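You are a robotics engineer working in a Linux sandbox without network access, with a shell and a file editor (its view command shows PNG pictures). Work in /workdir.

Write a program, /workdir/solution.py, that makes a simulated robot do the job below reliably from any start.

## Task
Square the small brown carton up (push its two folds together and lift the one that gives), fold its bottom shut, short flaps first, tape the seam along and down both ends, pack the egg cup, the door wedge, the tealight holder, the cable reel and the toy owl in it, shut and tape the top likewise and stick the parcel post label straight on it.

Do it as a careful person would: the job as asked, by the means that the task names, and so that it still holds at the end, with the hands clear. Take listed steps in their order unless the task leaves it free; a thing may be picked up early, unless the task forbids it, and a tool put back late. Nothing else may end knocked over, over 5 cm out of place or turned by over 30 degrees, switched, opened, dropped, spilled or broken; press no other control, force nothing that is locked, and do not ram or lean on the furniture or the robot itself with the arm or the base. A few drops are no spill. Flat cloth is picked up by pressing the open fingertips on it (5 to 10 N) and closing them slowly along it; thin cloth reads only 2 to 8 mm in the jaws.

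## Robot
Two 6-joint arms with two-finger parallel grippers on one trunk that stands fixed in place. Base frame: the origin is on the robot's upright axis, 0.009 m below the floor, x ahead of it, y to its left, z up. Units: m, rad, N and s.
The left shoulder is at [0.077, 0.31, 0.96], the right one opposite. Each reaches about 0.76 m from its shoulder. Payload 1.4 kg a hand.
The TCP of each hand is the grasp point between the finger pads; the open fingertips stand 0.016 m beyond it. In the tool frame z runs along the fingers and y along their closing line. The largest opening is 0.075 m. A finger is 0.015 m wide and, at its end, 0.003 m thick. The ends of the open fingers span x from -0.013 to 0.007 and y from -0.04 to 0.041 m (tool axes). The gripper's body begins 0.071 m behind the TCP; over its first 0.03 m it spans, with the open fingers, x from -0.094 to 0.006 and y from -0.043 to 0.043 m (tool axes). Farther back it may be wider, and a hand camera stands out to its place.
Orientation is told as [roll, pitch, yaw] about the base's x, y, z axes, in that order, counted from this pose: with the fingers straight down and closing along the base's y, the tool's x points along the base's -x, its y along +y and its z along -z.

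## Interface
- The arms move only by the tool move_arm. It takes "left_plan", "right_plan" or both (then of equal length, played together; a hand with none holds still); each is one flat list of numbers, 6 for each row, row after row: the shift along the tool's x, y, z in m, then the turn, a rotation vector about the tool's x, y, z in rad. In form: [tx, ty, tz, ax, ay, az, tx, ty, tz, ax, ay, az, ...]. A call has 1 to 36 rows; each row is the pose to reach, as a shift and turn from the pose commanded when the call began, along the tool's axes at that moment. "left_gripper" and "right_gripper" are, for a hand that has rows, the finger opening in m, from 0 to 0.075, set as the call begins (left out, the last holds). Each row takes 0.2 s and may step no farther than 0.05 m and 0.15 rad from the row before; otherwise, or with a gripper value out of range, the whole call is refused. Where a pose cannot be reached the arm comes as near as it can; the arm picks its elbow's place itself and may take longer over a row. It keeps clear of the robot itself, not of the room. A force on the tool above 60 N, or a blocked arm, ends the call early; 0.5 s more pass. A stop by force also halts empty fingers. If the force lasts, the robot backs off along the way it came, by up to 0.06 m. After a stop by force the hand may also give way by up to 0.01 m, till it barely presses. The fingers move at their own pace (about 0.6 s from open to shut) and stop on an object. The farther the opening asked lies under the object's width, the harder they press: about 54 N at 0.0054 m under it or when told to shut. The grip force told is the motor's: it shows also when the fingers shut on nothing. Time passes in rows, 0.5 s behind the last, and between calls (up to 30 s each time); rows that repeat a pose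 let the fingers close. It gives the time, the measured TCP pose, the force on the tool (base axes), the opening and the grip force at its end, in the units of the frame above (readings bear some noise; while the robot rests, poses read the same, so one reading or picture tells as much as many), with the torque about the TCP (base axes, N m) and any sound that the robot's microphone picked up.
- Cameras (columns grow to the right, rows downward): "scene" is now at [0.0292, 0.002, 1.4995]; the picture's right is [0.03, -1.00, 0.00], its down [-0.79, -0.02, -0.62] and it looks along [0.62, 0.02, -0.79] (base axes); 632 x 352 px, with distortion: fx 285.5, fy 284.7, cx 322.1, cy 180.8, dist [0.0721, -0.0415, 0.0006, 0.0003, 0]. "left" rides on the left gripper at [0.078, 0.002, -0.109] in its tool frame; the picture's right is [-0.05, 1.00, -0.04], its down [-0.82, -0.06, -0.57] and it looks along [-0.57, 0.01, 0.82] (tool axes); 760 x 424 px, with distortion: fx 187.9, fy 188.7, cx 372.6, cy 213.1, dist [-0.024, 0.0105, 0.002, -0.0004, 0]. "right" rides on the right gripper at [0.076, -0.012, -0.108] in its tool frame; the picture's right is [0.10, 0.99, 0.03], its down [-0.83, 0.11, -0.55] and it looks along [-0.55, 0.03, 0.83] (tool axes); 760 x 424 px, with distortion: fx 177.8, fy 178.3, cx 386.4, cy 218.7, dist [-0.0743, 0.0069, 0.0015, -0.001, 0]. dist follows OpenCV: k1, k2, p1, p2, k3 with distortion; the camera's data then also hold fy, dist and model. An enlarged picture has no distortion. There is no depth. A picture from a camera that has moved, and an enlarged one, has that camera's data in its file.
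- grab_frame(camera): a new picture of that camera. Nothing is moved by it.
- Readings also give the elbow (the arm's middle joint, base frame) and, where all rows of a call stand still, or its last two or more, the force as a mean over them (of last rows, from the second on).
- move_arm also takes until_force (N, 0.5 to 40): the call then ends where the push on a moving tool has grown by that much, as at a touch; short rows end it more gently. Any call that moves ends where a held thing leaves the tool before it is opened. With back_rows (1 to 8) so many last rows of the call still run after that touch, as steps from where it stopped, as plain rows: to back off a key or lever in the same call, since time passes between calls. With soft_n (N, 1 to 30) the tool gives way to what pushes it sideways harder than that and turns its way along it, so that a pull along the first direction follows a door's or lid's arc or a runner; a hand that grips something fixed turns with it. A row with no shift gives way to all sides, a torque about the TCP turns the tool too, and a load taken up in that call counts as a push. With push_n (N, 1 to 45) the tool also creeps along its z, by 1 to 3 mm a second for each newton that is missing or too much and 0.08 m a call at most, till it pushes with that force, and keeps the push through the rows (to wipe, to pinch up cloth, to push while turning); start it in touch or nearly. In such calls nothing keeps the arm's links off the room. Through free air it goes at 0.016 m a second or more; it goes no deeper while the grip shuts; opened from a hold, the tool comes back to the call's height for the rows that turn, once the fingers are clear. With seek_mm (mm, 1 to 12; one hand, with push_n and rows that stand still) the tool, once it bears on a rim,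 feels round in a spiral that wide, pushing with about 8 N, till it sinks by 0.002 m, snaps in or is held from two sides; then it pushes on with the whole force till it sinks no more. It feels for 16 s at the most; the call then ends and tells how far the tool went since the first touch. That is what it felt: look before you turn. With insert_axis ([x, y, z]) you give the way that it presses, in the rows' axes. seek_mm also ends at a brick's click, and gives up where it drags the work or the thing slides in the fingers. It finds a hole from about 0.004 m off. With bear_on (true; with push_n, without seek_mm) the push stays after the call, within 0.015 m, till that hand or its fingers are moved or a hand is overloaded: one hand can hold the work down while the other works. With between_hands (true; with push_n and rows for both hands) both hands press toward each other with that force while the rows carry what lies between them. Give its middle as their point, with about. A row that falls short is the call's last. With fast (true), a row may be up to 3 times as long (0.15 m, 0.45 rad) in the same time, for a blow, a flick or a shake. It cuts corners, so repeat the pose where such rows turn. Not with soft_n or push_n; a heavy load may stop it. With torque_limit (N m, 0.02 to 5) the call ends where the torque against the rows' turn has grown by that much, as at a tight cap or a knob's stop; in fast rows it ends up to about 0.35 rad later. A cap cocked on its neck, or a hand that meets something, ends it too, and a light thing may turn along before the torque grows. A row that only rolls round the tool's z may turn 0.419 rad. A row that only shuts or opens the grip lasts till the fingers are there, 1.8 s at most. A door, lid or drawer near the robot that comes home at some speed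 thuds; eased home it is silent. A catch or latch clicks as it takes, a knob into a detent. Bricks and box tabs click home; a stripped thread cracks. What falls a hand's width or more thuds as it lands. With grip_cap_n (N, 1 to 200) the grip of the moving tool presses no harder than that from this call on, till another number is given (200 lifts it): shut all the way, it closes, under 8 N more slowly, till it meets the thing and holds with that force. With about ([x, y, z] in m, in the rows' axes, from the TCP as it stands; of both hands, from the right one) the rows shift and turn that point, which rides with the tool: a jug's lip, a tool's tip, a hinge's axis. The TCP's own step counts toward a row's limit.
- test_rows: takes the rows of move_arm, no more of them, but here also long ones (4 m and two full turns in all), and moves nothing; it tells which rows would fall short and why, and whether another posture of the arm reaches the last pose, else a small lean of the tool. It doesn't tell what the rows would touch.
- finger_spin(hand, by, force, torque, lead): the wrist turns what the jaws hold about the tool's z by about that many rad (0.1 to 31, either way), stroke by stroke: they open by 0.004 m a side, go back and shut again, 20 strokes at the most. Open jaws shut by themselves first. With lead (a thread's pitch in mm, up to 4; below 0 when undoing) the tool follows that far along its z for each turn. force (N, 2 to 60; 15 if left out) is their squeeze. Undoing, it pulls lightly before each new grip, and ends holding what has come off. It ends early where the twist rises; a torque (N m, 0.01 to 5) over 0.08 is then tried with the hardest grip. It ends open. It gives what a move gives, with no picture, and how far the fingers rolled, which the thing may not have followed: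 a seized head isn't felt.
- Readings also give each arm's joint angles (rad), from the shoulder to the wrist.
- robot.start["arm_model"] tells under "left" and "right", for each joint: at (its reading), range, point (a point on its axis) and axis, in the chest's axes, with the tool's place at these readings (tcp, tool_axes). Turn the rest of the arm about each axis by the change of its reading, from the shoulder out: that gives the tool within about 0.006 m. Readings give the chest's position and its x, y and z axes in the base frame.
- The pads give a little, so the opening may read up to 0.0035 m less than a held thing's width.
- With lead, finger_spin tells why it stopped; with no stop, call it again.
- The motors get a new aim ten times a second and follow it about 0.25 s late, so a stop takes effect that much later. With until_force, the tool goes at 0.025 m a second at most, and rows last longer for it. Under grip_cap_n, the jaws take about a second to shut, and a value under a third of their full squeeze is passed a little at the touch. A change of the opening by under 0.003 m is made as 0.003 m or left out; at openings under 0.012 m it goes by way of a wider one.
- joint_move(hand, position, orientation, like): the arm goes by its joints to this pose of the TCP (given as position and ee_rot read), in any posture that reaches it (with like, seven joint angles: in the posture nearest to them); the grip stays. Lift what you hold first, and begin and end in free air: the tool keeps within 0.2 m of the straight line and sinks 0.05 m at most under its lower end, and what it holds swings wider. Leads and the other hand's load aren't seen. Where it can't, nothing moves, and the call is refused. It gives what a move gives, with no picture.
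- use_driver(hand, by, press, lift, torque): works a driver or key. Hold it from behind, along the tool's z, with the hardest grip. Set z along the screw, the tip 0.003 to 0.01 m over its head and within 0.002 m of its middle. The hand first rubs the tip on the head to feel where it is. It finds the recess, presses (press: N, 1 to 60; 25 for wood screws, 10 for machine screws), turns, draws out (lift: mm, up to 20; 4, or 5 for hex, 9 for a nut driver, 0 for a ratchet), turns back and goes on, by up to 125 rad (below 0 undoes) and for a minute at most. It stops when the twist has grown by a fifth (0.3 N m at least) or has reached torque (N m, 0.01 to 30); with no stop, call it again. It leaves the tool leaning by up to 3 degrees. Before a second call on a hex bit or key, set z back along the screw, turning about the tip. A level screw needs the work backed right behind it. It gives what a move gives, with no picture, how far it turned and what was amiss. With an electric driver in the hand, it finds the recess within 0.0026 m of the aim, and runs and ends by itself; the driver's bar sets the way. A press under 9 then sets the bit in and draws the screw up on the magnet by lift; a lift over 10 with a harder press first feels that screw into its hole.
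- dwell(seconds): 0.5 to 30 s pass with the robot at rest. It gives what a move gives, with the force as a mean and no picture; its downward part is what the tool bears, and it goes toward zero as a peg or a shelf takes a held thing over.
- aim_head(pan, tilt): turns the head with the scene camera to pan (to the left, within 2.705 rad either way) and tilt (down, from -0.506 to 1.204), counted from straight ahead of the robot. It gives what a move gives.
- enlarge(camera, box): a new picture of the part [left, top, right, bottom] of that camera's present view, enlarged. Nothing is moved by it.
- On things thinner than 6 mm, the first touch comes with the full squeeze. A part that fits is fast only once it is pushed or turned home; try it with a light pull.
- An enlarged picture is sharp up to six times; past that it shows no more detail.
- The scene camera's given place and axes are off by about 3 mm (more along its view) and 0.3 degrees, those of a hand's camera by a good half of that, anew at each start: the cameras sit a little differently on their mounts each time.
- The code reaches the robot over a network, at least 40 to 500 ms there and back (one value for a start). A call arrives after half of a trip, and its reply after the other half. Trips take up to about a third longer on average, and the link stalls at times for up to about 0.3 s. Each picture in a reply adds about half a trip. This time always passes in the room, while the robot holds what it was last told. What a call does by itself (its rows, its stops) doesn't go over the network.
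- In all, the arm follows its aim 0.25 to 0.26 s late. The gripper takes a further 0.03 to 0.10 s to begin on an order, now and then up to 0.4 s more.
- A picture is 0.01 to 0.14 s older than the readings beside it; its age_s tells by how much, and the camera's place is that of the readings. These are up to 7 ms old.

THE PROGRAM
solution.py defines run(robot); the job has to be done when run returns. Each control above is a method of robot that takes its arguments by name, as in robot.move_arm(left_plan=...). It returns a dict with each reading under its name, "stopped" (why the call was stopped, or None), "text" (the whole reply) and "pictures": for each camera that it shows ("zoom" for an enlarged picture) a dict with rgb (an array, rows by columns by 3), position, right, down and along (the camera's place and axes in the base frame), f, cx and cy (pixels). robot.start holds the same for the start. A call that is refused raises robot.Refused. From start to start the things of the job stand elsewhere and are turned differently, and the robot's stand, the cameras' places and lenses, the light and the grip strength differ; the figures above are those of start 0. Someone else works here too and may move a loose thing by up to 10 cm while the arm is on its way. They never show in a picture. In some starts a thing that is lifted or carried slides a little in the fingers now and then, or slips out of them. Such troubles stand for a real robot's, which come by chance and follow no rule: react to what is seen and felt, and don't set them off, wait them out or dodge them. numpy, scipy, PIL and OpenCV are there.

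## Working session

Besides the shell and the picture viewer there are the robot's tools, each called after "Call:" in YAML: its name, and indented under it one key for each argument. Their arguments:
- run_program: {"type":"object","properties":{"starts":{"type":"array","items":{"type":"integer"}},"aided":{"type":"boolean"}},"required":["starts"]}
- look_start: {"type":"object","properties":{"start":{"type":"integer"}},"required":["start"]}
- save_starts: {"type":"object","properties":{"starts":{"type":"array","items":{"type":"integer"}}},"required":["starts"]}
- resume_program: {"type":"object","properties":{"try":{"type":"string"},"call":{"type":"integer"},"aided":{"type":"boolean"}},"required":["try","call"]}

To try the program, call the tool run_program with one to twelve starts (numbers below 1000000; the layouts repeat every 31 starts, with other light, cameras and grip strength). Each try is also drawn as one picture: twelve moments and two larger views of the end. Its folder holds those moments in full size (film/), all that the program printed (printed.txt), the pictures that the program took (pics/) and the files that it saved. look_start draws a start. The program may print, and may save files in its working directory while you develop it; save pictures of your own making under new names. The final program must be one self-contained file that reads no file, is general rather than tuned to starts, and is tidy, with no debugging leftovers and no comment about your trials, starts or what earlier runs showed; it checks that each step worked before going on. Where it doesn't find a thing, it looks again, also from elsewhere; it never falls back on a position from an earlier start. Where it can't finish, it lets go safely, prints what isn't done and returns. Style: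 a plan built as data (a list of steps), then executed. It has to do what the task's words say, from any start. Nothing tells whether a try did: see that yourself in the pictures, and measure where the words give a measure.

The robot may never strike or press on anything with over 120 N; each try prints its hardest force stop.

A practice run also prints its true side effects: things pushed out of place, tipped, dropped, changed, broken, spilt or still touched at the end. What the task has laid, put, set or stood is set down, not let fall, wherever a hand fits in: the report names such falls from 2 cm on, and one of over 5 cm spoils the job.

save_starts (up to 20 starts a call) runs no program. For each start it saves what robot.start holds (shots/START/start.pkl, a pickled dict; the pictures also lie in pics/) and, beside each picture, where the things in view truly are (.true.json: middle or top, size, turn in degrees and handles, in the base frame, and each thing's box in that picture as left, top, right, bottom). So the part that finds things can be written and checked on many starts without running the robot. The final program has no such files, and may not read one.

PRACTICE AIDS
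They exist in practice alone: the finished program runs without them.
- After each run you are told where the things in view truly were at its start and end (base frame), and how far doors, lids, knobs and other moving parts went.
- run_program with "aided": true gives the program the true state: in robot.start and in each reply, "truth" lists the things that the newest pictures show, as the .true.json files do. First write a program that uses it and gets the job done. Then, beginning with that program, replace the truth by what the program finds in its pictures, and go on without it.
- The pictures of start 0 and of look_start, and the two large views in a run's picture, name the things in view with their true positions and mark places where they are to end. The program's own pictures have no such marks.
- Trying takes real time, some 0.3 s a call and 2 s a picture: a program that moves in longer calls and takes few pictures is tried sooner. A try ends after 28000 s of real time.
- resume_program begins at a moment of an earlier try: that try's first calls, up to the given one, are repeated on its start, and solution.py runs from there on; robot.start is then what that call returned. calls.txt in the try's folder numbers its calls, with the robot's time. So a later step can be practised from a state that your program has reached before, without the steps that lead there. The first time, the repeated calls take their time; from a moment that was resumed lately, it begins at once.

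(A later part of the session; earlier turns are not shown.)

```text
truly, at the start (base frame, m): small brown carton middle [0.506, -0.226, 0.746], turned -79.0 degrees; egg cup middle [0.499, 0.053, 0.768], turned -144.0 degrees; small brown carton inside top [0.462, -0.234, 0.823], turned -79.0 degrees; door wedge middle [0.644, 0.119, 0.765], turned -103.0 degrees; tealight holder middle [0.566, 0.048, 0.764], turned -59.0 degrees; cable reel middle [0.587, 0.128, 0.762], turned 107.0 degrees; toy owl middle [0.51, 0.131, 0.767], turned 95.0 degrees; parcel post label middle [0.722, -0.084, 0.819], turned -74.0 degrees; small brown carton left bottom flap middle [0.416, -0.207, 0.752], turned to 0.0 degrees (shut 90.0, open 0.0); small brown carton front bottom flap middle [0.419, -0.243, 0.746], turned to 0.0 degrees (shut 90.0, open 0.0); small brown carton left wall middle [0.5, -0.192, 0.752], turned to 2.0 degrees (shut 90.0, open 0.0); small brown carton back bottom flap middle [0.447, -0.39, 0.755], turned to 0.0 degrees (shut 90.0, open 0.0); small brown carton left top flap middle [0.583, -0.176, 0.752], turned to 0.0 degrees (shut 90.0, open 0.0); small brown carton back wall middle [0.534, -0.374, 0.755], turned to 178.0 degrees (shut 90.0, open 0.0); small brown carton front top flap middle [0.594, -0.21, 0.746], turned to 0.0 degrees (shut 90.0, open 0.0); small brown carton back top flap middle [0.621, -0.357, 0.755], turned to 0.0 degrees (shut 90.0, open 0.0)
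truly, at the end (base frame, m): small brown carton middle [0.579, -0.215, 0.784], turned 115.0 degrees; egg cup middle [0.499, 0.053, 0.768], turned -144.0 degrees; small brown carton inside top [0.658, -0.178, 0.799], turned 115.0 degrees; door wedge middle [0.644, 0.119, 0.765], turned -103.0 degrees; tealight holder middle [0.566, 0.048, 0.764], turned -59.0 degrees; cable reel middle [0.587, 0.128, 0.762], turned 107.0 degrees; toy owl middle [0.51, 0.131, 0.767], turned 95.0 degrees; parcel post label middle [0.722, -0.084, 0.819], turned -74.0 degrees
truly, parts that move: small brown carton left bottom flap turns from 90 (shut) to 0 (open) degrees: 0 at the start, -1 to 161.8 on the way, 97.9 at the end; small brown carton front bottom flap turns from 90 (shut) to 0 (open) degrees: 0 at the start, -0.8 to 90.8 on the way, 90.7 at the end; small brown carton left wall turns from 90 (shut) to 0 (open) degrees: 2 at the start, 2 to 135 on the way, 89.4 at the end; small brown carton back bottom flap turns from 90 (shut) to 0 (open) degrees: 0 at the start, -16.2 to 90.9 on the way, 90.6 at the end; small brown carton left top flap turns from 90 (shut) to 0 (open) degrees: 0 at the start, 0 to 2.5 on the way, 1.4 at the end; small brown carton back wall turns from 90 (shut) to 0 (open) degrees: 178 at the start, 45 to 178 on the way, 90.6 at the end; small brown carton front top flap turns from 90 (shut) to 0 (open) degrees: 0 at the start, 0 to 3.7 on the way, 1 at the end; small brown carton back top flap turns from 90 (shut) to 0 (open) degrees: 0 at the start, 0 to 1.3 on the way, 0.7 at the end
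solution.py:833: RuntimeWarning: invalid value encountered in cast
  corners = (16 * ((view.project(box.corners()) + 0.5) / shrink - 0.5)).astype(np.int32)
turn the carton over: the carton is not to be seen
turn the carton over: the carton is not to be seen
turn the carton over: the carton is not to be seen
turn the carton over: the carton is not to be seen
turn the carton over: the carton is not to be seen
turn the carton over: the carton is not to be seen
turn the carton over: the carton is not to be seen
turn the carton over: the carton is not to be seen
Not done: turn the carton over; pack the egg cup; pack the door wedge; pack the tealight holder; pack the cable reel; pack the toy owl; fold the short top flaps; fold the long top flaps; tape the top seam from one end; turn the carton end for end; tape the top seam from the other end; stick the label on; put the tape gun back.

start 17: the program ran to its end; ended at 2474 s after 840 calls; force stops 0; side effects: none; picture: runs/068_start17/film.png
truly, at the start (base frame, m): egg cup middle [0.355, 0.149, 0.767], turned 144.0 degrees; small brown carton inside top [0.449, -0.091, 0.821], turned -124.0 degrees; door wedge middle [0.465, 0.239, 0.761], turned -4.0 degrees; tealight holder middle [0.445, 0.155, 0.763], turned 46.0 degrees; cable reel middle [0.384, 0.203, 0.758], turned 140.0 degrees; toy owl middle [0.398, 0.109, 0.767], turned 93.0 degrees; parcel post label middle [0.686, 0.024, 0.817], turned -115.0 degrees; order tray middle [0.418, 0.184, 0.75], turned 150.0 degrees; small brown carton back bottom flap middle [0.328, -0.19, 0.753], turned to 0.0 degrees (shut 90.0, open 0.0); small brown carton front bottom flap middle [0.413, -0.066, 0.744], turned to 0.0 degrees (shut 90.0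, open 0.0); small brown carton right bottom flap middle [0.312, -0.221, 0.746], turned to -0.0 degrees (shut 90.0, open 0.0); small brown carton left bottom flap middle [0.436, -0.039, 0.75], turned to 0.0 degrees (shut 90.0, open 0.0); small brown carton back wall middle [0.402, -0.24, 0.753], turned to 178.0 degrees (shut 90.0, open 0.0); small brown carton left wall middle [0.506, -0.087, 0.75], turned to 2.0 degrees (shut 90.0, open 0.0); small brown carton back top flap middle [0.475, -0.29, 0.753], turned to 0.0 degrees (shut 90.0, open 0.0); small brown carton front top flap middle [0.56, -0.166, 0.744], turned to 0.0 degrees (shut 90.0, open 0.0)
truly, at the end (base frame, m): small brown carton middle [0.464, -0.176, 0.794], turned -83.0 degrees; small brown carton inside top [0.388, -0.185, 0.75], turned -83.0 degrees; cable reel middle [0.4, -0.115, 0.762], turned -91.0 degrees; toy owl middle [0.366, -0.203, 0.767], turned -27.0 degrees; parcel post label middle [0.352, -0.193, 0.847], turned -174.0 degrees; small brown carton right wall middle [0.402, -0.295, 0.795], turned to 91.0 degrees (shut 90.0, open 0.0); small brown carton right top flap middle [0.398, -0.257, 0.841], turned to 90.0 degrees (shut 90.0, open 0.0); small brown carton back wall middle [0.311, -0.192, 0.795], turned to 89.0 degrees (shut 90.0, open 0.0); small brown carton back top flap middle [0.349, -0.187, 0.845], turned to 90.3 degrees (shut 90.0, open 0.0)
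truly, parts that move: small brown carton back bottom flap turns from 90 (shut) to 0 (open) degrees: 0 at the start, -16.7 to 90.7 on the way, 90 at the end; small brown carton front bottom flap turns from 90 (shut) to 0 (open) degrees: 0 at the start, -1.5 to 90.5 on the way, 90 at the end; small brown carton right bottom flap turns from 90 (shut) to 0 (open) degrees: -0 at the start, -0 to 152.7 on the way, 89.7 at the end; small brown carton left bottom flap turns from 90 (shut) to 0 (open) degrees: 0 at the start, -0.5 to 152 on the way, 89.7 at the end; small brown carton back wall turns from 90 (shut) to 0 (open) degrees: 178 at the start, 45 to 178 on the way, 89 at the end; small brown carton left wall turns from 90 (shut) to 0 (open) degrees: 2 at the start, 2 to 135 on the way, 91 at the end; small brown carton back top flap turns from 90 (shut) to 0 (open) degrees: 0 at the start, -12.9 to 90.4 on the way, 90.3 at the end; small brown carton front top flap turns from 90 (shut) to 0 (open) degrees: 0 at the start, -2.7 to 90.3 on the way, 90.2 at the end
tape the bottom seam from one end: the move was stopped: stopped in row 6 (right hand): the held thing left the tool; the commanded pose is now the measured one
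fold the long top flaps: the move was stopped: out of reach
tape the top seam from the other end: the move was stopped: stopped in row 8 (right hand): the held thing left the tool; the commanded pose is now the measured one
The parcel is packed, taped and labelled.

start 18: the program ran to its end; ended at 2472 s after 760 calls; force stops 0; side effects: none; picture: runs/068_start18/film.png
truly, at the start (base frame, m): small brown carton middle [0.388, -0.151, 0.743], turned -63.0 degrees; egg cup middle [0.429, 0.246, 0.766], turned 152.0 degrees; small brown carton inside top [0.348, -0.171, 0.82], turned -63.0 degrees; door wedge middle [0.377, 0.082, 0.761], turned 142.0 degrees; tealight holder middle [0.422, 0.178, 0.761], turned 115.0 degrees; cable reel middle [0.34, 0.152, 0.758], turned 127.0 degrees; toy owl middle [0.344, 0.244, 0.767], turned -53.0 degrees; parcel post label middle [0.637, -0.014, 0.817], turned -100.0 degrees; small brown carton left bottom flap middle [0.296, -0.158, 0.75], turned to 0.0 degrees (shut 90.0, open 0.0); small brown carton left wall middle [0.372, -0.12, 0.75], turned to 2.0 degrees (shut 90.0, open 0.0); small brown carton front bottom flap middle [0.309, -0.191, 0.743], turned to 0.0 degrees (shut 90.0, open 0.0); small brown carton left top flap middle [0.448, -0.082, 0.75], turned to 0.0 degrees (shut 90.0, open 0.0); small brown carton front top flap middle [0.467, -0.111, 0.743], turned to 0.0 degrees (shut 90.0, open 0.0); order tray middle [0.378, 0.16, 0.749], turned -1.0 degrees; small brown carton back bottom flap middle [0.376, -0.325, 0.752], turned to 0.0 degrees (shut 90.0, open 0.0); small brown carton back wall middle [0.455, -0.285, 0.752], turned to 178.0 degrees (shut 90.0, open 0.0)
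truly, at the end (base frame, m): small brown carton middle [0.439, -0.175, 0.794], turned -84.0 degrees; toy owl middle [0.329, -0.216, 0.769], turned -167.0 degrees; parcel post label middle [0.336, -0.189, 0.847], turned -174.0 degrees; small brown carton right wall middle [0.375, -0.293, 0.794], turned to 90.7 degrees (shut 90.0, open 0.0); small brown carton right top flap middle [0.371, -0.255, 0.841], turned to 90.0 degrees (shut 90.0, open 0.0); small brown carton back wall middle [0.286, -0.189, 0.794], turned to 89.3 degrees (shut 90.0, open 0.0); small brown carton back top flap middle [0.324, -0.185, 0.844], turned to 90.3 degrees (shut 90.0, open 0.0)
truly, parts that move: small brown carton left bottom flap turns from 90 (shut) to 0 (open) degrees: 0 at the start, -0.7 to 150.9 on the way, 89.7 at the end; small brown carton left wall turns from 90 (shut) to 0 (open) degrees: 2 at the start, 2 to 135 on the way, 90.7 at the end; small brown carton front bottom flap turns from 90 (shut) to 0 (open) degrees: 0 at the start, -0.3 to 90.4 on the way, 90 at the end; small brown carton left top flap turns from 90 (shut) to 0 (open) degrees: 0 at the start, -2 to 139.4 on the way, 90 at the end; small brown carton front top flap turns from 90 (shut) to 0 (open) degrees: 0 at the start, -1.5 to 90.4 on the way, 90.2 at the end; small brown carton back bottom flap turns from 90 (shut) to 0 (open) degrees: 0 at the start, -17.3 to 90.4 on the way, 90 at the end; small brown carton back wall turns from 90 (shut) to 0 (open) degrees: 178 at the start, 45 to 178 on the way, 89.3 at the end; small brown carton back top flap turns from 90 (shut) to 0 (open) degrees: 0 at the start, -15.7 to 90.5 on the way, 90.3 at the end
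The parcel is packed, taped and labelled.

start 20: the program ran to its end; ended at 2471 s after 817 calls; force stops 0; side effects: none; picture: runs/068_start20/film.png
truly, at the start (base frame, m): small brown carton middle [0.351, -0.098, 0.746], turned -98.0 degrees; egg cup middle [0.352, 0.22, 0.771], turned 21.0 degrees; small brown carton inside top [0.306, -0.092, 0.823], turned -98.0 degrees; door wedge middle [0.406, 0.273, 0.764], turned -23.0 degrees; tealight holder middle [0.427, 0.113, 0.764], turned -125.0 degrees; cable reel middle [0.438, 0.178, 0.762], turned -116.0 degrees; toy owl middle [0.334, 0.115, 0.769], turned 112.0 degrees; parcel post label middle [0.641, -0.017, 0.82], turned -82.0 degrees; small brown carton left wall middle [0.355, -0.063, 0.753], turned to 2.0 degrees (shut 90.0, open 0.0); small brown carton left bottom flap middle [0.271, -0.051, 0.753], turned to 0.0 degrees (shut 90.0, open 0.0); small brown carton front bottom flap middle [0.263, -0.086, 0.746], turned to 0.0 degrees (shut 90.0, open 0.0); small brown carton left top flap middle [0.439, -0.074, 0.753], turned to 0.0 degrees (shut 90.0, open 0.0); small brown carton front top flap middle [0.439, -0.11, 0.746], turned to 0.0 degrees (shut 90.0, open 0.0); small brown carton back wall middle [0.33, -0.246, 0.755], turned to 178.0 degrees (shut 90.0, open 0.0); small brown carton back bottom flap middle [0.242, -0.234, 0.755], turned to 0.0 degrees (shut 90.0, open 0.0); small brown carton back top flap middle [0.418, -0.258, 0.755], turned to 0.0 degrees (shut 90.0, open 0.0)
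truly, at the end (base frame, m): small brown carton middle [0.45, -0.195, 0.797], turned -87.0 degrees; small brown carton inside top [0.374, -0.199, 0.752], turned -87.0 degrees; parcel post label middle [0.404, -0.18, 0.849], turned 4.0 degrees; small brown carton right wall middle [0.38, -0.309, 0.797], turned to 91.5 degrees (shut 90.0, open 0.0); small brown carton right top flap middle [0.379, -0.271, 0.844], turned to 89.9 degrees (shut 90.0, open 0.0); blue tape gun middle [0.424, -0.535, 0.773], turned -53.0 degrees; small brown carton back wall middle [0.297, -0.2, 0.797], turned to 88.5 degrees (shut 90.0, open 0.0); small brown carton back top flap middle [0.335, -0.197, 0.847], turned to 90.2 degrees (shut 90.0, open 0.0)
truly, parts that move: small brown carton left wall turns from 90 (shut) to 0 (open) degrees: 2 at the start, 2 to 135 on the way, 91.5 at the end; small brown carton left bottom flap turns from 90 (shut) to 0 (open) degrees: 0 at the start, -0.7 to 149.6 on the way, 89.7 at the end; small brown carton front bottom flap turns from 90 (shut) to 0 (open) degrees: 0 at the start, -0.6 to 90.4 on the way, 90 at the end; small brown carton left top flap turns from 90 (shut) to 0 (open) degrees: 0 at the start, -0.2 to 139.3 on the way, 89.9 at the end; small brown carton front top flap turns from 90 (shut) to 0 (open) degrees: 0 at the start, -1.1 to 90.3 on the way, 90.2 at the end; small brown carton back wall turns from 90 (shut) to 0 (open) degrees: 178 at the start, 45 to 178 on the way, 88.5 at the end; small brown carton back bottom flap turns from 90 (shut) to 0 (open) degrees: 0 at the start, -11.6 to 90.4 on the way, 90 at the end; small brown carton back top flap turns from 90 (shut) to 0 (open) degrees: 0 at the start, -14.1 to 90.4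 on the way, 90.2 at the end
pack the toy owl: the toy owl is not to be seen in the carton
pack the toy owl: the toy owl is not in the hand
The parcel is packed, taped and labelled.

start 21: the program ran to its end; ended at 2376 s after 794 calls; force stops 0; side effects: none; picture: runs/068_start21/film.png
truly, at the start (base frame, m): small brown carton middle [0.453, -0.149, 0.74], turned -75.0 degrees; egg cup middle [0.44, 0.137, 0.762], turned 93.0 degrees; small brown carton inside top [0.41, -0.16, 0.817], turned -75.0 degrees; door wedge middle [0.516, 0.278, 0.757], turned 157.0 degrees; tealight holder middle [0.46, 0.215, 0.759], turned 141.0 degrees; cable reel middle [0.521, 0.176, 0.755], turned 17.0 degrees; toy owl middle [0.537, 0.116, 0.763], turned -142.0 degrees; parcel post label middle [0.699, 0.04, 0.813], turned -90.0 degrees; small brown carton left bottom flap middle [0.362, -0.137, 0.746], turned to 0.0 degrees (shut 90.0, open 0.0); small brown carton front bottom flap middle [0.367, -0.172, 0.74], turned to 0.0 degrees (shut 90.0, open 0.0); small brown carton left wall middle [0.444, -0.115, 0.746], turned to 2.0 degrees (shut 90.0, open 0.0); small brown carton back bottom flap middle [0.406, -0.317, 0.749], turned to 0.0 degrees (shut 90.0, open 0.0); small brown carton left top flap middle [0.526, -0.093, 0.746], turned to 0.0 degrees (shut 90.0, open 0.0); small brown carton back wall middle [0.492, -0.294, 0.749], turned to 178.0 degrees (shut 90.0, open 0.0); small brown carton front top flap middle [0.539, -0.126, 0.74], turned to 0.0 degrees (shut 90.0, open 0.0); small brown carton back top flap middle [0.578, -0.27, 0.749], turned to 0.0 degrees (shut 90.0, open 0.0)
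truly, at the end (base frame, m): small brown carton middle [0.44, -0.184, 0.791], turned -85.0 degrees; small brown carton inside top [0.364, -0.191, 0.746], turned -85.0 degrees; toy owl middle [0.336, -0.233, 0.766], turned 166.0 degrees; parcel post label middle [0.336, -0.194, 0.844], turned -175.0 degrees; small brown carton right wall middle [0.373, -0.301, 0.791], turned to 91.3 degrees (shut 90.0, open 0.0); small brown carton right top flap middle [0.371, -0.263, 0.837], turned to 90.0 degrees (shut 90.0, open 0.0); small brown carton back top flap middle [0.325, -0.191, 0.841], turned to 90.3 degrees (shut 90.0, open 0.0); small brown carton back wall middle [0.287, -0.194, 0.791], turned to 88.7 degrees (shut 90.0, open 0.0)
truly, parts that move: small brown carton left bottom flap turns from 90 (shut) to 0 (open) degrees: 0 at the start, -0.5 to 155.6 on the way, 89.7 at the end; small brown carton front bottom flap turns from 90 (shut) to 0 (open) degrees: 0 at the start, -1.1 to 90.5 on the way, 90 at the end; small brown carton left wall turns from 90 (shut) to 0 (open) degrees: 2 at the start, 2 to 135 on the way, 91.3 at the end; small brown carton back bottom flap turns from 90 (shut) to 0 (open) degrees: 0 at the start, -15.6 to 90.5 on the way, 90 at the end; small brown carton left top flap turns from 90 (shut) to 0 (open) degrees: 0 at the start, -1.5 to 143.2 on the way, 90 at the end; small brown carton back wall turns from 90 (shut) to 0 (open) degrees: 178 at the start, 45 to 178 on the way, 88.7 at the end; small brown carton front top flap turns from 90 (shut) to 0 (open) degrees: 0 at the start, -2.2 to 90.3 on the way, 90.2 at the end; small brown carton back top flap turns from 90 (shut) to 0 (open) degrees: 0 at the start, -15 to 90.3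 on the way, 90.3 at the end
The parcel is packed, taped and labelled.

start 22: the program ran to its end; ended at 1003 s after 321 calls; force stops 0; side effects: none; picture: runs/068_start22/film.png
truly, at the start (base frame, m): small brown carton middle [0.393, -0.171, 0.732], turned -75.0 degrees; egg cup middle [0.484, 0.1, 0.753], turned 12.0 degrees; small brown carton inside top [0.35, -0.183, 0.808], turned -75.0 degrees; door wedge middle [0.343, 0.149, 0.749], turned 41.0 degrees; tealight holder middle [0.37, 0.08, 0.75], turned -138.0 degrees; cable reel middle [0.426, 0.146, 0.746], turned 11.0 degrees; toy owl middle [0.447, 0.05, 0.753], turned -59.0 degrees; parcel post label middle [0.629, -0.025, 0.805], turned -102.0 degrees; small brown carton left wall middle [0.384, -0.137, 0.738], turned to 2.0 degrees (shut 90.0, open 0.0); small brown carton left bottom flap middle [0.302, -0.16, 0.738], turned to 0.0 degrees (shut 90.0, open 0.0); small brown carton front bottom flap middle [0.307, -0.195, 0.732], turned to 0.0 degrees (shut 90.0, open 0.0); small brown carton left top flap middle [0.465, -0.115, 0.738], turned to 0.0 degrees (shut 90.0, open 0.0); small brown carton front top flap middle [0.478, -0.148, 0.732], turned to 0.0 degrees (shut 90.0, open 0.0); small brown carton back wall middle [0.432, -0.316, 0.741], turned to 178.0 degrees (shut 90.0, open 0.0); small brown carton back bottom flap middle [0.347, -0.339, 0.741], turned to 0.0 degrees (shut 90.0, open 0.0); small brown carton back top flap middle [0.518, -0.292, 0.741], turned to 0.0 degrees (shut 90.0, open 0.0)
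truly, at the end (base frame, m): small brown carton middle [0.304, -0.186, 0.856], turned -93.0 degrees; egg cup middle [0.487, 0.115, 0.753], turned 16.0 degrees; small brown carton inside top [0.381, -0.191, 0.901], turned -93.0 degrees; door wedge middle [0.342, 0.154, 0.749], turned 45.0 degrees; tealight holder middle [0.374, 0.088, 0.75], turned -134.0 degrees; cable reel middle [0.426, 0.157, 0.746], turned 14.0 degrees; toy owl middle [0.453, 0.063, 0.753], turned -56.0 degrees; parcel post label middle [0.629, -0.025, 0.805], turned -102.0 degrees; small brown carton right wall middle [0.374, -0.303, 0.856], turned to 89.7 degrees (shut 90.0, open 0.0); small brown carton right bottom flap middle [0.377, -0.265, 0.905], turned to 87.9 degrees (shut 90.0, open 0.0); small brown carton front bottom flap middle [0.335, -0.188, 0.93], turned to 53.5 degrees (shut 90.0, open 0.0); small brown carton right top flap middle [0.374, -0.303, 0.772], turned to 0.0 degrees (shut 90.0, open 0.0)
truly, parts that move: small brown carton left wall turns from 90 (shut) to 0 (open) degrees: 2 at the start, 2 to 135 on the way, 89.7 at the end; small brown carton left bottom flap turns from 90 (shut) to 0 (open) degrees: 0 at the start, -0.9 to 159.7 on the way, 97.3 at the end; small brown carton front bottom flap turns from 90 (shut) to 0 (open) degrees: 0 at the start, -1.2 to 90.7 on the way, 53.5 at the end; small brown carton left top flap turns from 90 (shut) to 0 (open) degrees: 0 at the start, 0 to 0.2 on the way, 0.2 at the end; small brown carton front top flap turns from 90 (shut) to 0 (open) degrees: 0 at the start, 0 to 3.2 on the way, 1.9 at the end; small brown carton back wall turns from 90 (shut) to 0 (open) degrees: 178 at the start, 45 to 178 on the way, 90.3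 at the end; small brown carton back bottom flap turns from 90 (shut) to 0 (open) degrees: 0 at the start, -9.7 to 90.8 on the way, 53.6 at the end; small brown carton back top flap turns from 90 (shut) to 0 (open) degrees: 0 at the start, 0 to 1.5 on the way, 1.5 at the end
square the carton up: the carton has been moved
tape the bottom seam from one end: the move was stopped: stopped in row 16 (right hand): the held thing left the tool; the commanded pose is now the measured one
tape the bottom seam from one end: the tape gun is not in the hand
tape the bottom seam from one end: the tape gun is not in the hand
tape the bottom seam from one end: the tape gun is not in the hand
tape the bottom seam from one end: the tape gun has been moved
tape the bottom seam from one end: the tape gun is not in the hand
tape the bottom seam from one end: the tape gun is not in the hand
tape the bottom seam from one end: the tape gun has been moved
Not done: tape the bottom seam from one end; turn the carton end for end; tape the bottom seam from the other end; turn the carton over; pack the egg cup; pack the door wedge; pack the tealight holder; pack the cable reel; pack the toy owl; fold the short top flaps; fold the long top flaps; tape the top seam from one end; turn the carton end for end; tape the top seam from the other end; stick the label on; put the tape gun back.

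start 24: the program ran to its end; ended at 1334 s after 454 calls; force stops 0; side effects: none; picture: runs/068_start24/film.png
truly, at the start (base frame, m): small brown carton middle [0.395, -0.141, 0.745], turned -87.0 degrees; egg cup middle [0.504, 0.074, 0.768], turned 45.0 degrees; small brown carton inside top [0.35, -0.144, 0.821], turned -87.0 degrees; door wedge middle [0.489, 0.22, 0.763], turned 176.0 degrees; tealight holder middle [0.516, 0.152, 0.762], turned 101.0 degrees; cable reel middle [0.445, 0.138, 0.759], turned 48.0 degrees; toy owl middle [0.417, 0.086, 0.766], turned 142.0 degrees; parcel post label middle [0.666, -0.142, 0.818], turned -81.0 degrees; small brown carton left bottom flap middle [0.308, -0.111, 0.751], turned to 0.0 degrees (shut 90.0, open 0.0); small brown carton front bottom flap middle [0.306, -0.146, 0.745], turned to 0.0 degrees (shut 90.0, open 0.0); small brown carton left wall middle [0.393, -0.106, 0.751], turned to 2.0 degrees (shut 90.0, open 0.0); small brown carton back bottom flap middle [0.314, -0.296, 0.754], turned to 0.0 degrees (shut 90.0, open 0.0); small brown carton back wall middle [0.402, -0.291, 0.754], turned to 178.0 degrees (shut 90.0, open 0.0); small brown carton left top flap middle [0.478, -0.102, 0.751], turned to 0.0 degrees (shut 90.0, open 0.0); small brown carton front top flap middle [0.484, -0.137, 0.745], turned to 0.0 degrees (shut 90.0, open 0.0); small brown carton back top flap middle [0.491, -0.287, 0.754], turned to 0.0 degrees (shut 90.0, open 0.0)
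truly, at the end (base frame, m): small brown carton middle [0.288, -0.186, 0.869], turned -91.0 degrees; egg cup middle [0.504, 0.074, 0.768], turned 45.0 degrees; small brown carton inside top [0.365, -0.187, 0.914], turned -91.0 degrees; door wedge middle [0.489, 0.22, 0.763], turned 176.0 degrees; tealight holder middle [0.516, 0.152, 0.762], turned 101.0 degrees; cable reel middle [0.445, 0.138, 0.759], turned 48.0 degrees; toy owl middle [0.417, 0.086, 0.766], turned 142.0 degrees; parcel post label middle [0.666, -0.142, 0.818], turned -81.0 degrees; small brown carton right wall middle [0.364, -0.3, 0.869], turned to 89.4 degrees (shut 90.0, open 0.0); small brown carton right bottom flap middle [0.364, -0.262, 0.915], turned to 91.3 degrees (shut 90.0, open 0.0); blue tape gun middle [0.401, -0.709, 0.792], turned 91.0 degrees; small brown carton right top flap middle [0.363, -0.3, 0.784], turned to 0.0 degrees (shut 90.0, open 0.0); small brown carton front bottom flap middle [0.326, -0.187, 0.92], turned to 90.4 degrees (shut 90.0, open 0.0); small brown carton front top flap middle [0.288, -0.186, 0.78], turned to 0.5 degrees (shut 90.0, open 0.0)
truly, parts that move: small brown carton left bottom flap turns from 90 (shut) to 0 (open) degrees: 0 at the start, 0 to 153.9 on the way, 93.5 at the end; small brown carton front bottom flap turns from 90 (shut) to 0 (open) degrees: 0 at the start, -0.8 to 90.5 on the way, 90.4 at the end; small brown carton left wall turns from 90 (shut) to 0 (open) degrees: 2 at the start, 2 to 135 on the way, 89.4 at the end; small brown carton back bottom flap turns from 90 (shut) to 0 (open) degrees: 0 at the start, -10.2 to 90.6 on the way, 90.4 at the end; small brown carton back wall turns from 90 (shut) to 0 (open) degrees: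 178 at the start, 45 to 178 on the way, 90.6 at the end; small brown carton left top flap turns from 90 (shut) to 0 (open) degrees: 0 at the start, 0 to 1.1 on the way, 1 at the end; small brown carton front top flap turns from 90 (shut) to 0 (open) degrees: 0 at the start, 0 to 7.3 on the way, 0.5 at the end; small brown carton back top flap turns from 90 (shut) to 0 (open) degrees: 0 at the start, -0.4 to 2 on the way, 1.3 at the end
calibrate the right hand: the right hand does not find the carton where the head saw it
fold the short bottom flaps: the carton has been moved
tape the bottom seam from one end: the roller has slipped off the edge
tape the bottom seam from one end: the move was stopped: stopped in row 19 (right hand): the held thing left the tool; the commanded pose is now the measured one
tape the bottom seam from one end: the roller has slipped off the edge
tape the bottom seam from one end: the move was stopped: stopped in row 16 (right hand): the held thing left the tool; the commanded pose is now the measured one
tape the bottom seam from one end: the tape gun has been moved
tape the bottom seam from one end: the tape gun has been moved
tape the bottom seam from one end: the tape gun has been moved
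tape the bottom seam from one end: the tape gun has been moved
Not done: tape the bottom seam from one end; turn the carton end for end; tape the bottom seam from the other end; turn the carton over; pack the egg cup; pack the door wedge; pack the tealight holder; pack the cable reel; pack the toy owl; fold the short top flaps; fold the long top flaps; tape the top seam from one end; turn the carton end for end; tape the top seam from the other end; stick the label on; put the tape gun back.

start 26: the program ran to its end; ended at 2456 s after 794 calls; force stops 0; side effects: none; picture: runs/068_start26/film.png
truly, at the start (base frame, m): small brown carton middle [0.493, -0.22, 0.749], turned -82.0 degrees; egg cup middle [0.583, 0.066, 0.773], turned -121.0 degrees; small brown carton inside top [0.448, -0.227, 0.826], turned -82.0 degrees; door wedge middle [0.723, 0.182, 0.766], turned -21.0 degrees; tealight holder middle [0.641, 0.165, 0.766], turned 80.0 degrees; cable reel middle [0.69, 0.116, 0.765], turned -115.0 degrees; toy owl middle [0.648, 0.03, 0.771], turned -59.0 degrees; parcel post label middle [0.726, -0.19, 0.823], turned -96.0 degrees; small brown carton left bottom flap middle [0.404, -0.197, 0.756], turned to 0.0 degrees (shut 90.0, open 0.0); small brown carton front bottom flap middle [0.405, -0.233, 0.749], turned to 0.0 degrees (shut 90.0, open 0.0); small brown carton left wall middle [0.488, -0.186, 0.756], turned to 2.0 degrees (shut 90.0, open 0.0); small brown carton back bottom flap middle [0.426, -0.381, 0.758], turned to 0.0 degrees (shut 90.0, open 0.0); small brown carton back wall middle [0.514, -0.369, 0.758], turned to 178.0 degrees (shut 90.0, open 0.0); small brown carton left top flap middle [0.572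, -0.174, 0.756], turned to 0.0 degrees (shut 90.0, open 0.0); small brown carton front top flap middle [0.581, -0.208, 0.749], turned to 0.0 degrees (shut 90.0, open 0.0); small brown carton back top flap middle [0.602, -0.356, 0.758], turned to 0.0 degrees (shut 90.0, open 0.0)
truly, at the end (base frame, m): small brown carton middle [0.519, -0.19, 0.8], turned -89.0 degrees; small brown carton inside top [0.442, -0.192, 0.755], turned -89.0 degrees; toy owl middle [0.409, -0.236, 0.774], turned -100.0 degrees; parcel post label middle [0.413, -0.191, 0.853], turned 2.0 degrees
truly, parts that move: small brown carton left bottom flap turns from 90 (shut) to 0 (open) degrees: 0 at the start, -0.9 to 144.9 on the way, 89.7 at the end; small brown carton front bottom flap turns from 90 (shut) to 0 (open) degrees: 0 at the start, -0.1 to 90.5 on the way, 90 at the end; small brown carton left wall turns from 90 (shut) to 0 (open) degrees: 2 at the start, 2 to 135 on the way, 90 at the end; small brown carton back bottom flap turns from 90 (shut) to 0 (open) degrees: 0 at the start, -18.5 to 90.5 on the way, 90 at the end; small brown carton back wall turns from 90 (shut) to 0 (open) degrees: 178 at the start, 45 to 178 on the way, 90 at the end; small brown carton left top flap turns from 90 (shut) to 0 (open) degrees: 0 at the start, -0.9 to 137.9 on the way, 90 at the end; small brown carton front top flap turns from 90 (shut) to 0 (open) degrees: 0 at the start, -0.3 to 90.3 on the way, 90.2 at the end; small brown carton back top flap turns from 90 (shut) to 0 (open) degrees: 0 at the start, -16.7 to 90.4 on the way, 90.3 at the end
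The parcel is packed, taped and labelled.

start 27: the program ran to its end; ended at 2859 s after 1016 calls; force stops 0; side effects: none; picture: runs/068_start27/film.png
truly, at the start (base frame, m): small brown carton middle [0.435, -0.118, 0.738], turned -90.0 degrees; egg cup middle [0.447, 0.188, 0.76], turned 20.0 degrees; small brown carton inside top [0.391, -0.118, 0.814], turned -90.0 degrees; door wedge middle [0.608, 0.197, 0.756], turned 66.0 degrees; tealight holder middle [0.543, 0.119, 0.755], turned 110.0 degrees; cable reel middle [0.543, 0.202, 0.752], turned 62.0 degrees; toy owl middle [0.461, 0.125, 0.76], turned -75.0 degrees; parcel post label middle [0.652, -0.018, 0.811], turned -83.0 degrees; small brown carton left bottom flap middle [0.351, -0.083, 0.744], turned to 0.0 degrees (shut 90.0, open 0.0); small brown carton front bottom flap middle [0.347, -0.118, 0.738], turned to 0.0 degrees (shut 90.0, open 0.0); small brown carton left wall middle [0.436, -0.083, 0.744], turned to 2.0 degrees (shut 90.0, open 0.0); small brown carton back bottom flap middle [0.345, -0.268, 0.747], turned to 0.0 degrees (shut 90.0, open 0.0); small brown carton back wall middle [0.434, -0.268, 0.747], turned to 178.0 degrees (shut 90.0, open 0.0); small brown carton left top flap middle [0.521, -0.084, 0.744], turned to 0.0 degrees (shut 90.0, open 0.0); small brown carton front top flap middle [0.524, -0.119, 0.738], turned to 0.0 degrees (shut 90.0, open 0.0); small brown carton back top flap middle [0.523, -0.269, 0.747], turned to 0.0 degrees (shut 90.0, open 0.0)
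truly, at the end (base frame, m): small brown carton middle [0.447, -0.181, 0.788], turned -86.0 degrees; small brown carton inside top [0.37, -0.186, 0.744], turned -86.0 degrees; toy owl middle [0.336, -0.239, 0.764], turned -157.0 degrees; parcel post label middle [0.652, -0.018, 0.811], turned -83.0 degrees; small brown carton right wall middle [0.378, -0.298, 0.788], turned to 89.8 degrees (shut 90.0, open 0.0); small brown carton right top flap middle [0.375, -0.26, 0.835], turned to 90.0 degrees (shut 90.0, open 0.0); small brown carton back top flap middle [0.332, -0.189, 0.839], turned to 90.3 degrees (shut 90.0, open 0.0); small brown carton back wall middle [0.293, -0.192, 0.788], turned to 90.2 degrees (shut 90.0, open 0.0); blue tape gun middle [0.458, -0.65, 0.765], turned -105.0 degrees
truly, parts that move: small brown carton left bottom flap turns from 90 (shut) to 0 (open) degrees: 0 at the start, -0.4 to 160.5 on the way, 89.7 at the end; small brown carton front bottom flap turns from 90 (shut) to 0 (open) degrees: 0 at the start, -1.8 to 90.4 on the way, 90 at the end; small brown carton left wall turns from 90 (shut) to 0 (open) degrees: 2 at the start, 2 to 135 on the way, 89.8 at the end; small brown carton back bottom flap turns from 90 (shut) to 0 (open) degrees: 0 at the start, -14.7 to 90.5 on the way, 90 at the end; small brown carton back wall turns from 90 (shut) to 0 (open) degrees: 178 at the start, 45 to 178 on the way, 90.2 at the end; small brown carton left top flap turns from 90 (shut) to 0 (open) degrees: 0 at the start, -2.2 to 141.6 on the way, 90 at the end; small brown carton front top flap turns from 90 (shut) to 0 (open) degrees: 0 at the start, -0.9 to 90.3 on the way, 90.3 at the end; small brown carton back top flap turns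 from 90 (shut) to 0 (open) degrees: 0 at the start, -13.4 to 90.3 on the way, 90.3 at the end
pack the door wedge: the door wedge has been moved
pack the door wedge: the door wedge has been moved
pack the door wedge: the door wedge has been moved
tape the top seam from one end: the move was stopped: stopped in row 8 (right hand): the held thing left the tool; the commanded pose is now the measured one
tape the top seam from one end: the right arm cannot reach there
tape the top seam from one end: the tape gun has been moved
tape the top seam from one end: the tape gun is not in the hand
tape the top seam from one end: the move was stopped: stopped in row 6 (right hand): the held thing left the tool; the commanded pose is now the measured one
stick the label on: the label has stayed on its feeder
stick the label on: the label has stayed on its feeder
stick the label on: the label has stayed on its feeder
stick the label on: the label has stayed on its feeder
stick the label on: the label has stayed on its feeder
stick the label on: the label has stayed on its feeder
```

```bash
cd /workdir; cat src/carry.py; awk '/===== pack the cable reel attempt 0/{f=1} /attempt 2/{f=0} f' runs/068_start0/log.txt | grep -v '^carton' | cut -c1-150 | tail -42
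```

```text
from fold import *  # LOCAL

# ---------------------------------------------------------------- taking things up and laying them down


def before(pose, gap):
    """Where the open fingers come to a pose from: from above, or from the side if one of them goes under the thing."""
    return pose.back(gap) if abs(pose.R[2, 1]) > 0.7 else pose.moved(gap * UP)


def opening_for(pose, width):
    return min(0.075, width + 0.033 - 0.017 * pose.R[2, 1] ** 2)


def take_up(bench, hand, name, find, grip, width, squeeze):
    """Comes over a thing, looks once more from there, and lifts it. grip(thing) is the hand's pose on what find() gave."""
    rig, pose = bench.rig, grip(find())
    opening = opening_for(pose, width)
    rig.travel(hand, before(pose, 0.07), opening)
    planned, pose = pose, grip(find(hand))
    log('hover', name, np.round((pose.p - planned.p) * 1000), '%.1f' % (pose.angle_to(planned) / DEG))  # DEV
    require(norm(pose.p - planned.p) < 0.02 and pose.angle_to(planned) < 20 * DEG, 'the %s has been moved' % name)
    rig.move({hand: before(pose, 0.04)}, step=0.015)
    rig.true_up(hand)
    rig.move({hand: pose.moved(-0.004 * UP)}, step=0.012, rest=1)
    rig.grip(hand, 0, 7, grip_cap_n=squeeze)
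    log('take', hand, name, rig.width(hand), '%.4f' % width, np.round((rig.pose(hand).p - pose.p) * 1000))  # DEV
    if not 0.5 * width < rig.width(hand) < 1.4 * width:
        rig.grip(hand, opening)
        raise Failed('the %s is not in the hand' % name)
    bench.hold(hand, name, pose)
    rig.move({hand: pose.moved(0.07 * UP)}, step=0.015, rest=1)


def lay_down(bench, hand, pose):
    """Sets what the hand holds down on the table, with the hand in this pose."""
    rig = bench.rig
    rig.travel(hand, pose.moved(0.05 * UP))
    bench.confirm_load(hand)
    rig.move({hand: pose.moved(-0.003 * UP)}, step=0.008, rest=1)
    bench.let_go(hand, pose)
    rig.move({hand: pose.moved(-0.002 * UP)}, rest=2)
    rig.grip(hand, opening_for(pose, rig.width(hand)))
    rig.move({hand: before(pose, 0.075)}, step=0.015)
#538 move_arm t=1598.2 
     r [0.4871 -0.0807 0.8398 | -1.0 -31.9 -59.4] F[0.2, 0.2, -1.3] w0.0747
#539 move_arm t=1605.5 
     r [0.0990 -0.5222 1.0000 | -0.3 -0.2 -74.3] F[1.2, -1.8, 0.2] w0.0747
#540 enlarge t=None {'camera': 'scene', 'box': [231, 88, 500, 237]}
  true [77.  1.  0.] 93.0 90 bbf:90 btf:-1 bw:88 fbf:90 ftf:1 lbf:90? ltf:-1 lw:91 rbf:90? rtf:-1 rw:91
===== pack the cable reel attempt 1 call 540 t 1605.5 cpu 60
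#541 enlarge t=None {'camera': 'scene', 'box': [93, 53, 550, 308]}
item cable reel [ 0.5704 -0.1395  0.759 ] 0.0007
#542 enlarge t=None {'camera': 'scene', 'box': [210, 133, 381, 228]}
item cable reel [ 0.5706 -0.1395  0.759 ] 0.0012
choose grip_for_packing r [150, 32] 4.17 [2.8 3.3]
#543 enlarge t=None {'camera': 'scene', 'box': [221, 110, 392, 205]}
item cable reel [ 0.5706 -0.1394  0.759 ] 0.0012
#544 move_arm t=1615.0 {'left_gripper': 0.075}
     l [0.5688 -0.1393 0.8523 | -43.4 -21.3 33.5] F[-0.6, 0.9, 0.6] w0.0747
#545 grab_frame t=None {'camera': 'left'}
item cable reel [ 0.5685 -0.1394  0.759 ] 0.0008
hover cable reel [-2.  0. -0.] 0.0
#546 move_arm t=1616.4 
     l [0.5689 -0.1409 0.8284 | -44.0 -21.4 33.7] F[-0.4, 0.1, 0.4] w0.0747
#547 move_arm t=1617.5 
     l [0.5680 -0.1401 0.8167 | -44.0 -21.4 33.7] F[0.5, -0.9, 1.4] w0.0747
#548 move_arm t=1619.2 
     l [0.5801 -0.1481 0.8099 | -48.2 -22.6 35.4] F[-2.5, 1.7, 4.1] w0.0744
#549 move_arm t=1625.6 {'grip_cap_n': 14, 'left_gripper': 0.0}
     l [0.5719 -0.1418 0.7854 | -44.9 -21.3 34.5] F[-2.4, 1.3, -0.1] w0.0000
take left cable reel 0.0 0.0542 [ 3. -2.  8.]
#550 move_arm t=1627.6 {'left_gripper': 0.075}
     l [0.5814 -0.1564 0.8100 | -50.9 -21.8 36.1] F[-0.8, 0.8, 2.6] w0.0744
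XXXXX the cable reel is not in the hand call 550
#551 enlarge t=None {'camera': 'scene', 'box': [246, 96, 486, 229]}
>>  [-0.4  1.1 -3.2] [ 0.3  0.3 -0.8] [0.389, -0.302, 0.801] 93.0 90 bbf:90 btf:-1 bw:88 fbf:90 ftf:1? lbf:90? ltf:-1? lw:91? rbf:90 rtf:-1 rw:91
#552 move_arm t=1628.9 
     l [0.5814 -0.1582 0.8125 | -51.2 -21.7 36.1] F[-3.7, 2.6, 0.2] w0.0747
     r [0.0990 -0.5220 0.9998 | -0.3 -0.1 -74.3] F[0.2, -0.1, 0.1] w0.0747
#553 move_arm t=1631.3 
     l [0.5790 -0.1445 0.8807 | -50.6 -21.5 36.2] F[0.7, -1.2, -0.3] w0.0747
#554 move_arm t=1639.2 
     l [0.0991 0.5219 0.9984 | 0.3 -0.1 74.8] F[0.0, 1.0, 0.3] w0.0747
#555 enlarge t=None {'camera': 'scene', 'box': [231, 88, 500, 237]}
  true [78.  1.  0.] 93.0 90 bbf:90 btf:-1 bw:88 fbf:90 ftf:1 lbf:90? ltf:-1 lw:91 rbf:90 rtf:-1 rw:91
```

```bash
cd /workdir && for s in 25 16; do ./lg 068_start$s 170 | awk '/===== turn the carton over/{f=1} f' | head -14; done; for d in runs/068_start*; do echo -n "$(basename $d | sed 's/_start/s/') "; ./lg $(basename $d) 200 | awk '/===== turn the carton over/{f=1} /===== pack/{f=0} f' | grep '^>> ([05],' | head -2 | sed 's/>> (//; s/[][()]//g; s/,//g' | awk '{printf "| %s: L %s %s %s R %s %s %s F%.0f tilt %s", $1,$2,$3,$4,$5,$6,$7,($12-$9)/2,$NF} END {print ""}'; done
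```

```text
===== turn the carton over attempt 0 call 370 t 1284.7 cpu 44
carton [0.488 -0.193 0.871] yaw -85.4 corner 89.9 [0 1 1 3 90 90 90 90] share 0.76 cover 0.96 off [0 0 0]
 true [-78 -7 -1] 95.0 90
quarter turns 0
carton [0.488 -0.194 0.871] yaw -85.1 corner 90.0 [0 1 0 0 90 90 90 90] share 0.74 cover 0.96 off [0 0 0]
 true [-78 -7 -1] 95.0 90
steer 2.9 l 0,0,0,0,0,0 r 1,1,1,1,1,1
carton [0.488 -0.194 0.871] yaw -85.2 corner 89.8 [0 2 1 0 90 90 90 90] share 0.77 cover 0.96 off [0 0 0]
>> (0, [([3, -3, 17]), ([-2, 3, -3])]) [1.5 -9.5 -1.1] [-1 8.1 0.7] [0.56, -0.186, 0.864] 95.0 90
>> (5, [([12, 0, 27]), ([-6, 8, -2])]) [0.1 -10.6 -3.2] [-0.6 7.1 1.2] [0.566, -0.249, 0.868] 90.0 90
carton [0.538 -0.256 0.823] yaw -88.1 corner 85.3 [-2 6 -4 0 90 90 90 90] share 0.56 cover 0.97 off [71 -2 0]
 true [-31 -8 -49] 92.0 90
quarter turns 0
carton [0.491 -0.251 0.871] yaw -88.5 corner 89.8 [0 1 0 0 90 90 90 90] share 0.76 cover 0.99 off [-47 5 0]
===== turn the carton over attempt 0 call 341 t 1115.5 cpu 36
carton [0.450 -0.167 0.866] yaw -83.0 corner 90.6 [0 1 0 2 90 90 90 90] share 0.76 cover 0.99 off [0 0 0]
 true [-77 -8 -1] 97.0 90
quarter turns 0
carton [0.450 -0.167 0.866] yaw -82.8 corner 90.6 [0 1 0 0 90 90 90 90] share 0.77 cover 0.98 off [0 0 0]
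 true [-76 -8 -1] 97.0 90
steer 2.9 l 0,0,0,0,0,0 r 1,1,1,1,1,1
carton [0.450 -0.167 0.866] yaw -82.9 corner 90.6 [0 0 0 0 90 90 90 90] share 0.72 cover 0.98 off [0 0 0]
>> (0, [([-2, -1, 4]), ([-1, 4, -3])]) [1 -8.4 -0.3] [-2 7.3 0.9] [0.526, -0.157, 0.871] 97.0 90
>> (5, [([2, -4, 50]), ([0, 4, 12])]) [2.5 -11.8 -5.3] [0.3 8.3 -2.7] [0.548, -0.21, 0.831] 102.0 48
carton [0.449 -0.208 0.818] yaw -83.3 corner 96.5 [0 -1 0 -1 90 90 90 90] share 0.20 cover -0.01 off [-8 21 0]
carton [0.695 -0.181 0.818] yaw -64.8 corner 84.3 [0 0 -1 1 90 90 90 90] share 0.26 cover 0.84 off [237 48 0]
carton [0.651 -0.201 0.866] yaw -73.3 corner 90.0 [-6 3 1 0 90 90 90 90] share 0.19 cover 0.84 off [193 29 48]
carton [0.450 -0.207 0.818] yaw -83.4 corner 96.2 [0 0 0 -3 90 90 90 90] share 0.18 cover 0.00 off [-7 22 0]
068s0 | 0: L 2 -2 7 R -3 3 -2 F9 tilt 90| 5: L 6 1 5 R -4 7 2 F9 tilt 5
068s1 | 0: L 1 -2 5 R -3 3 -2 F9 tilt 90| 5: L 11 -1 41 R -1 6 10 F9 tilt 34
068s16 | 0: L -2 -1 4 R -1 4 -3 F8 tilt 90| 5: L 2 -4 50 R 0 4 12 F10 tilt 48
068s17 | 0: L -3 -2 -4 R -2 2 -1 F8 tilt 90| 5: L -8 -4 10 R 1 3 11 F8 tilt 0
068s18 | 0: L -1 0 1 R -2 2 -1 F9 tilt 90| 5: L -3 -3 7 R -2 2 3 F9 tilt 2
068s20 | 0: L 1 -3 5 R -2 3 0 F8 tilt 90| 5: L -6 -4 10 R -3 2 1 F8 tilt 0
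068s21 | 0: L 0 -2 3 R -3 2 0 F9 tilt 90| 5: L -5 -4 7 R -2 0 2 F9 tilt 0
068s22 
068s24 
068s25 | 0: L 3 -3 17 R -2 3 -3 F9 tilt 90| 5: L 12 0 27 R -6 8 -2 F9 tilt 90
068s26 | 0: L 0 -3 5 R -2 3 -1 F8 tilt 90| 5: L 3 -2 5 R -1 6 5 F8 tilt 3
068s27 | 0: L -1 -1 4 R -3 1 -1 F9 tilt 90| 5: L -1 -2 7 R -3 3 1 F9 tilt 1
```

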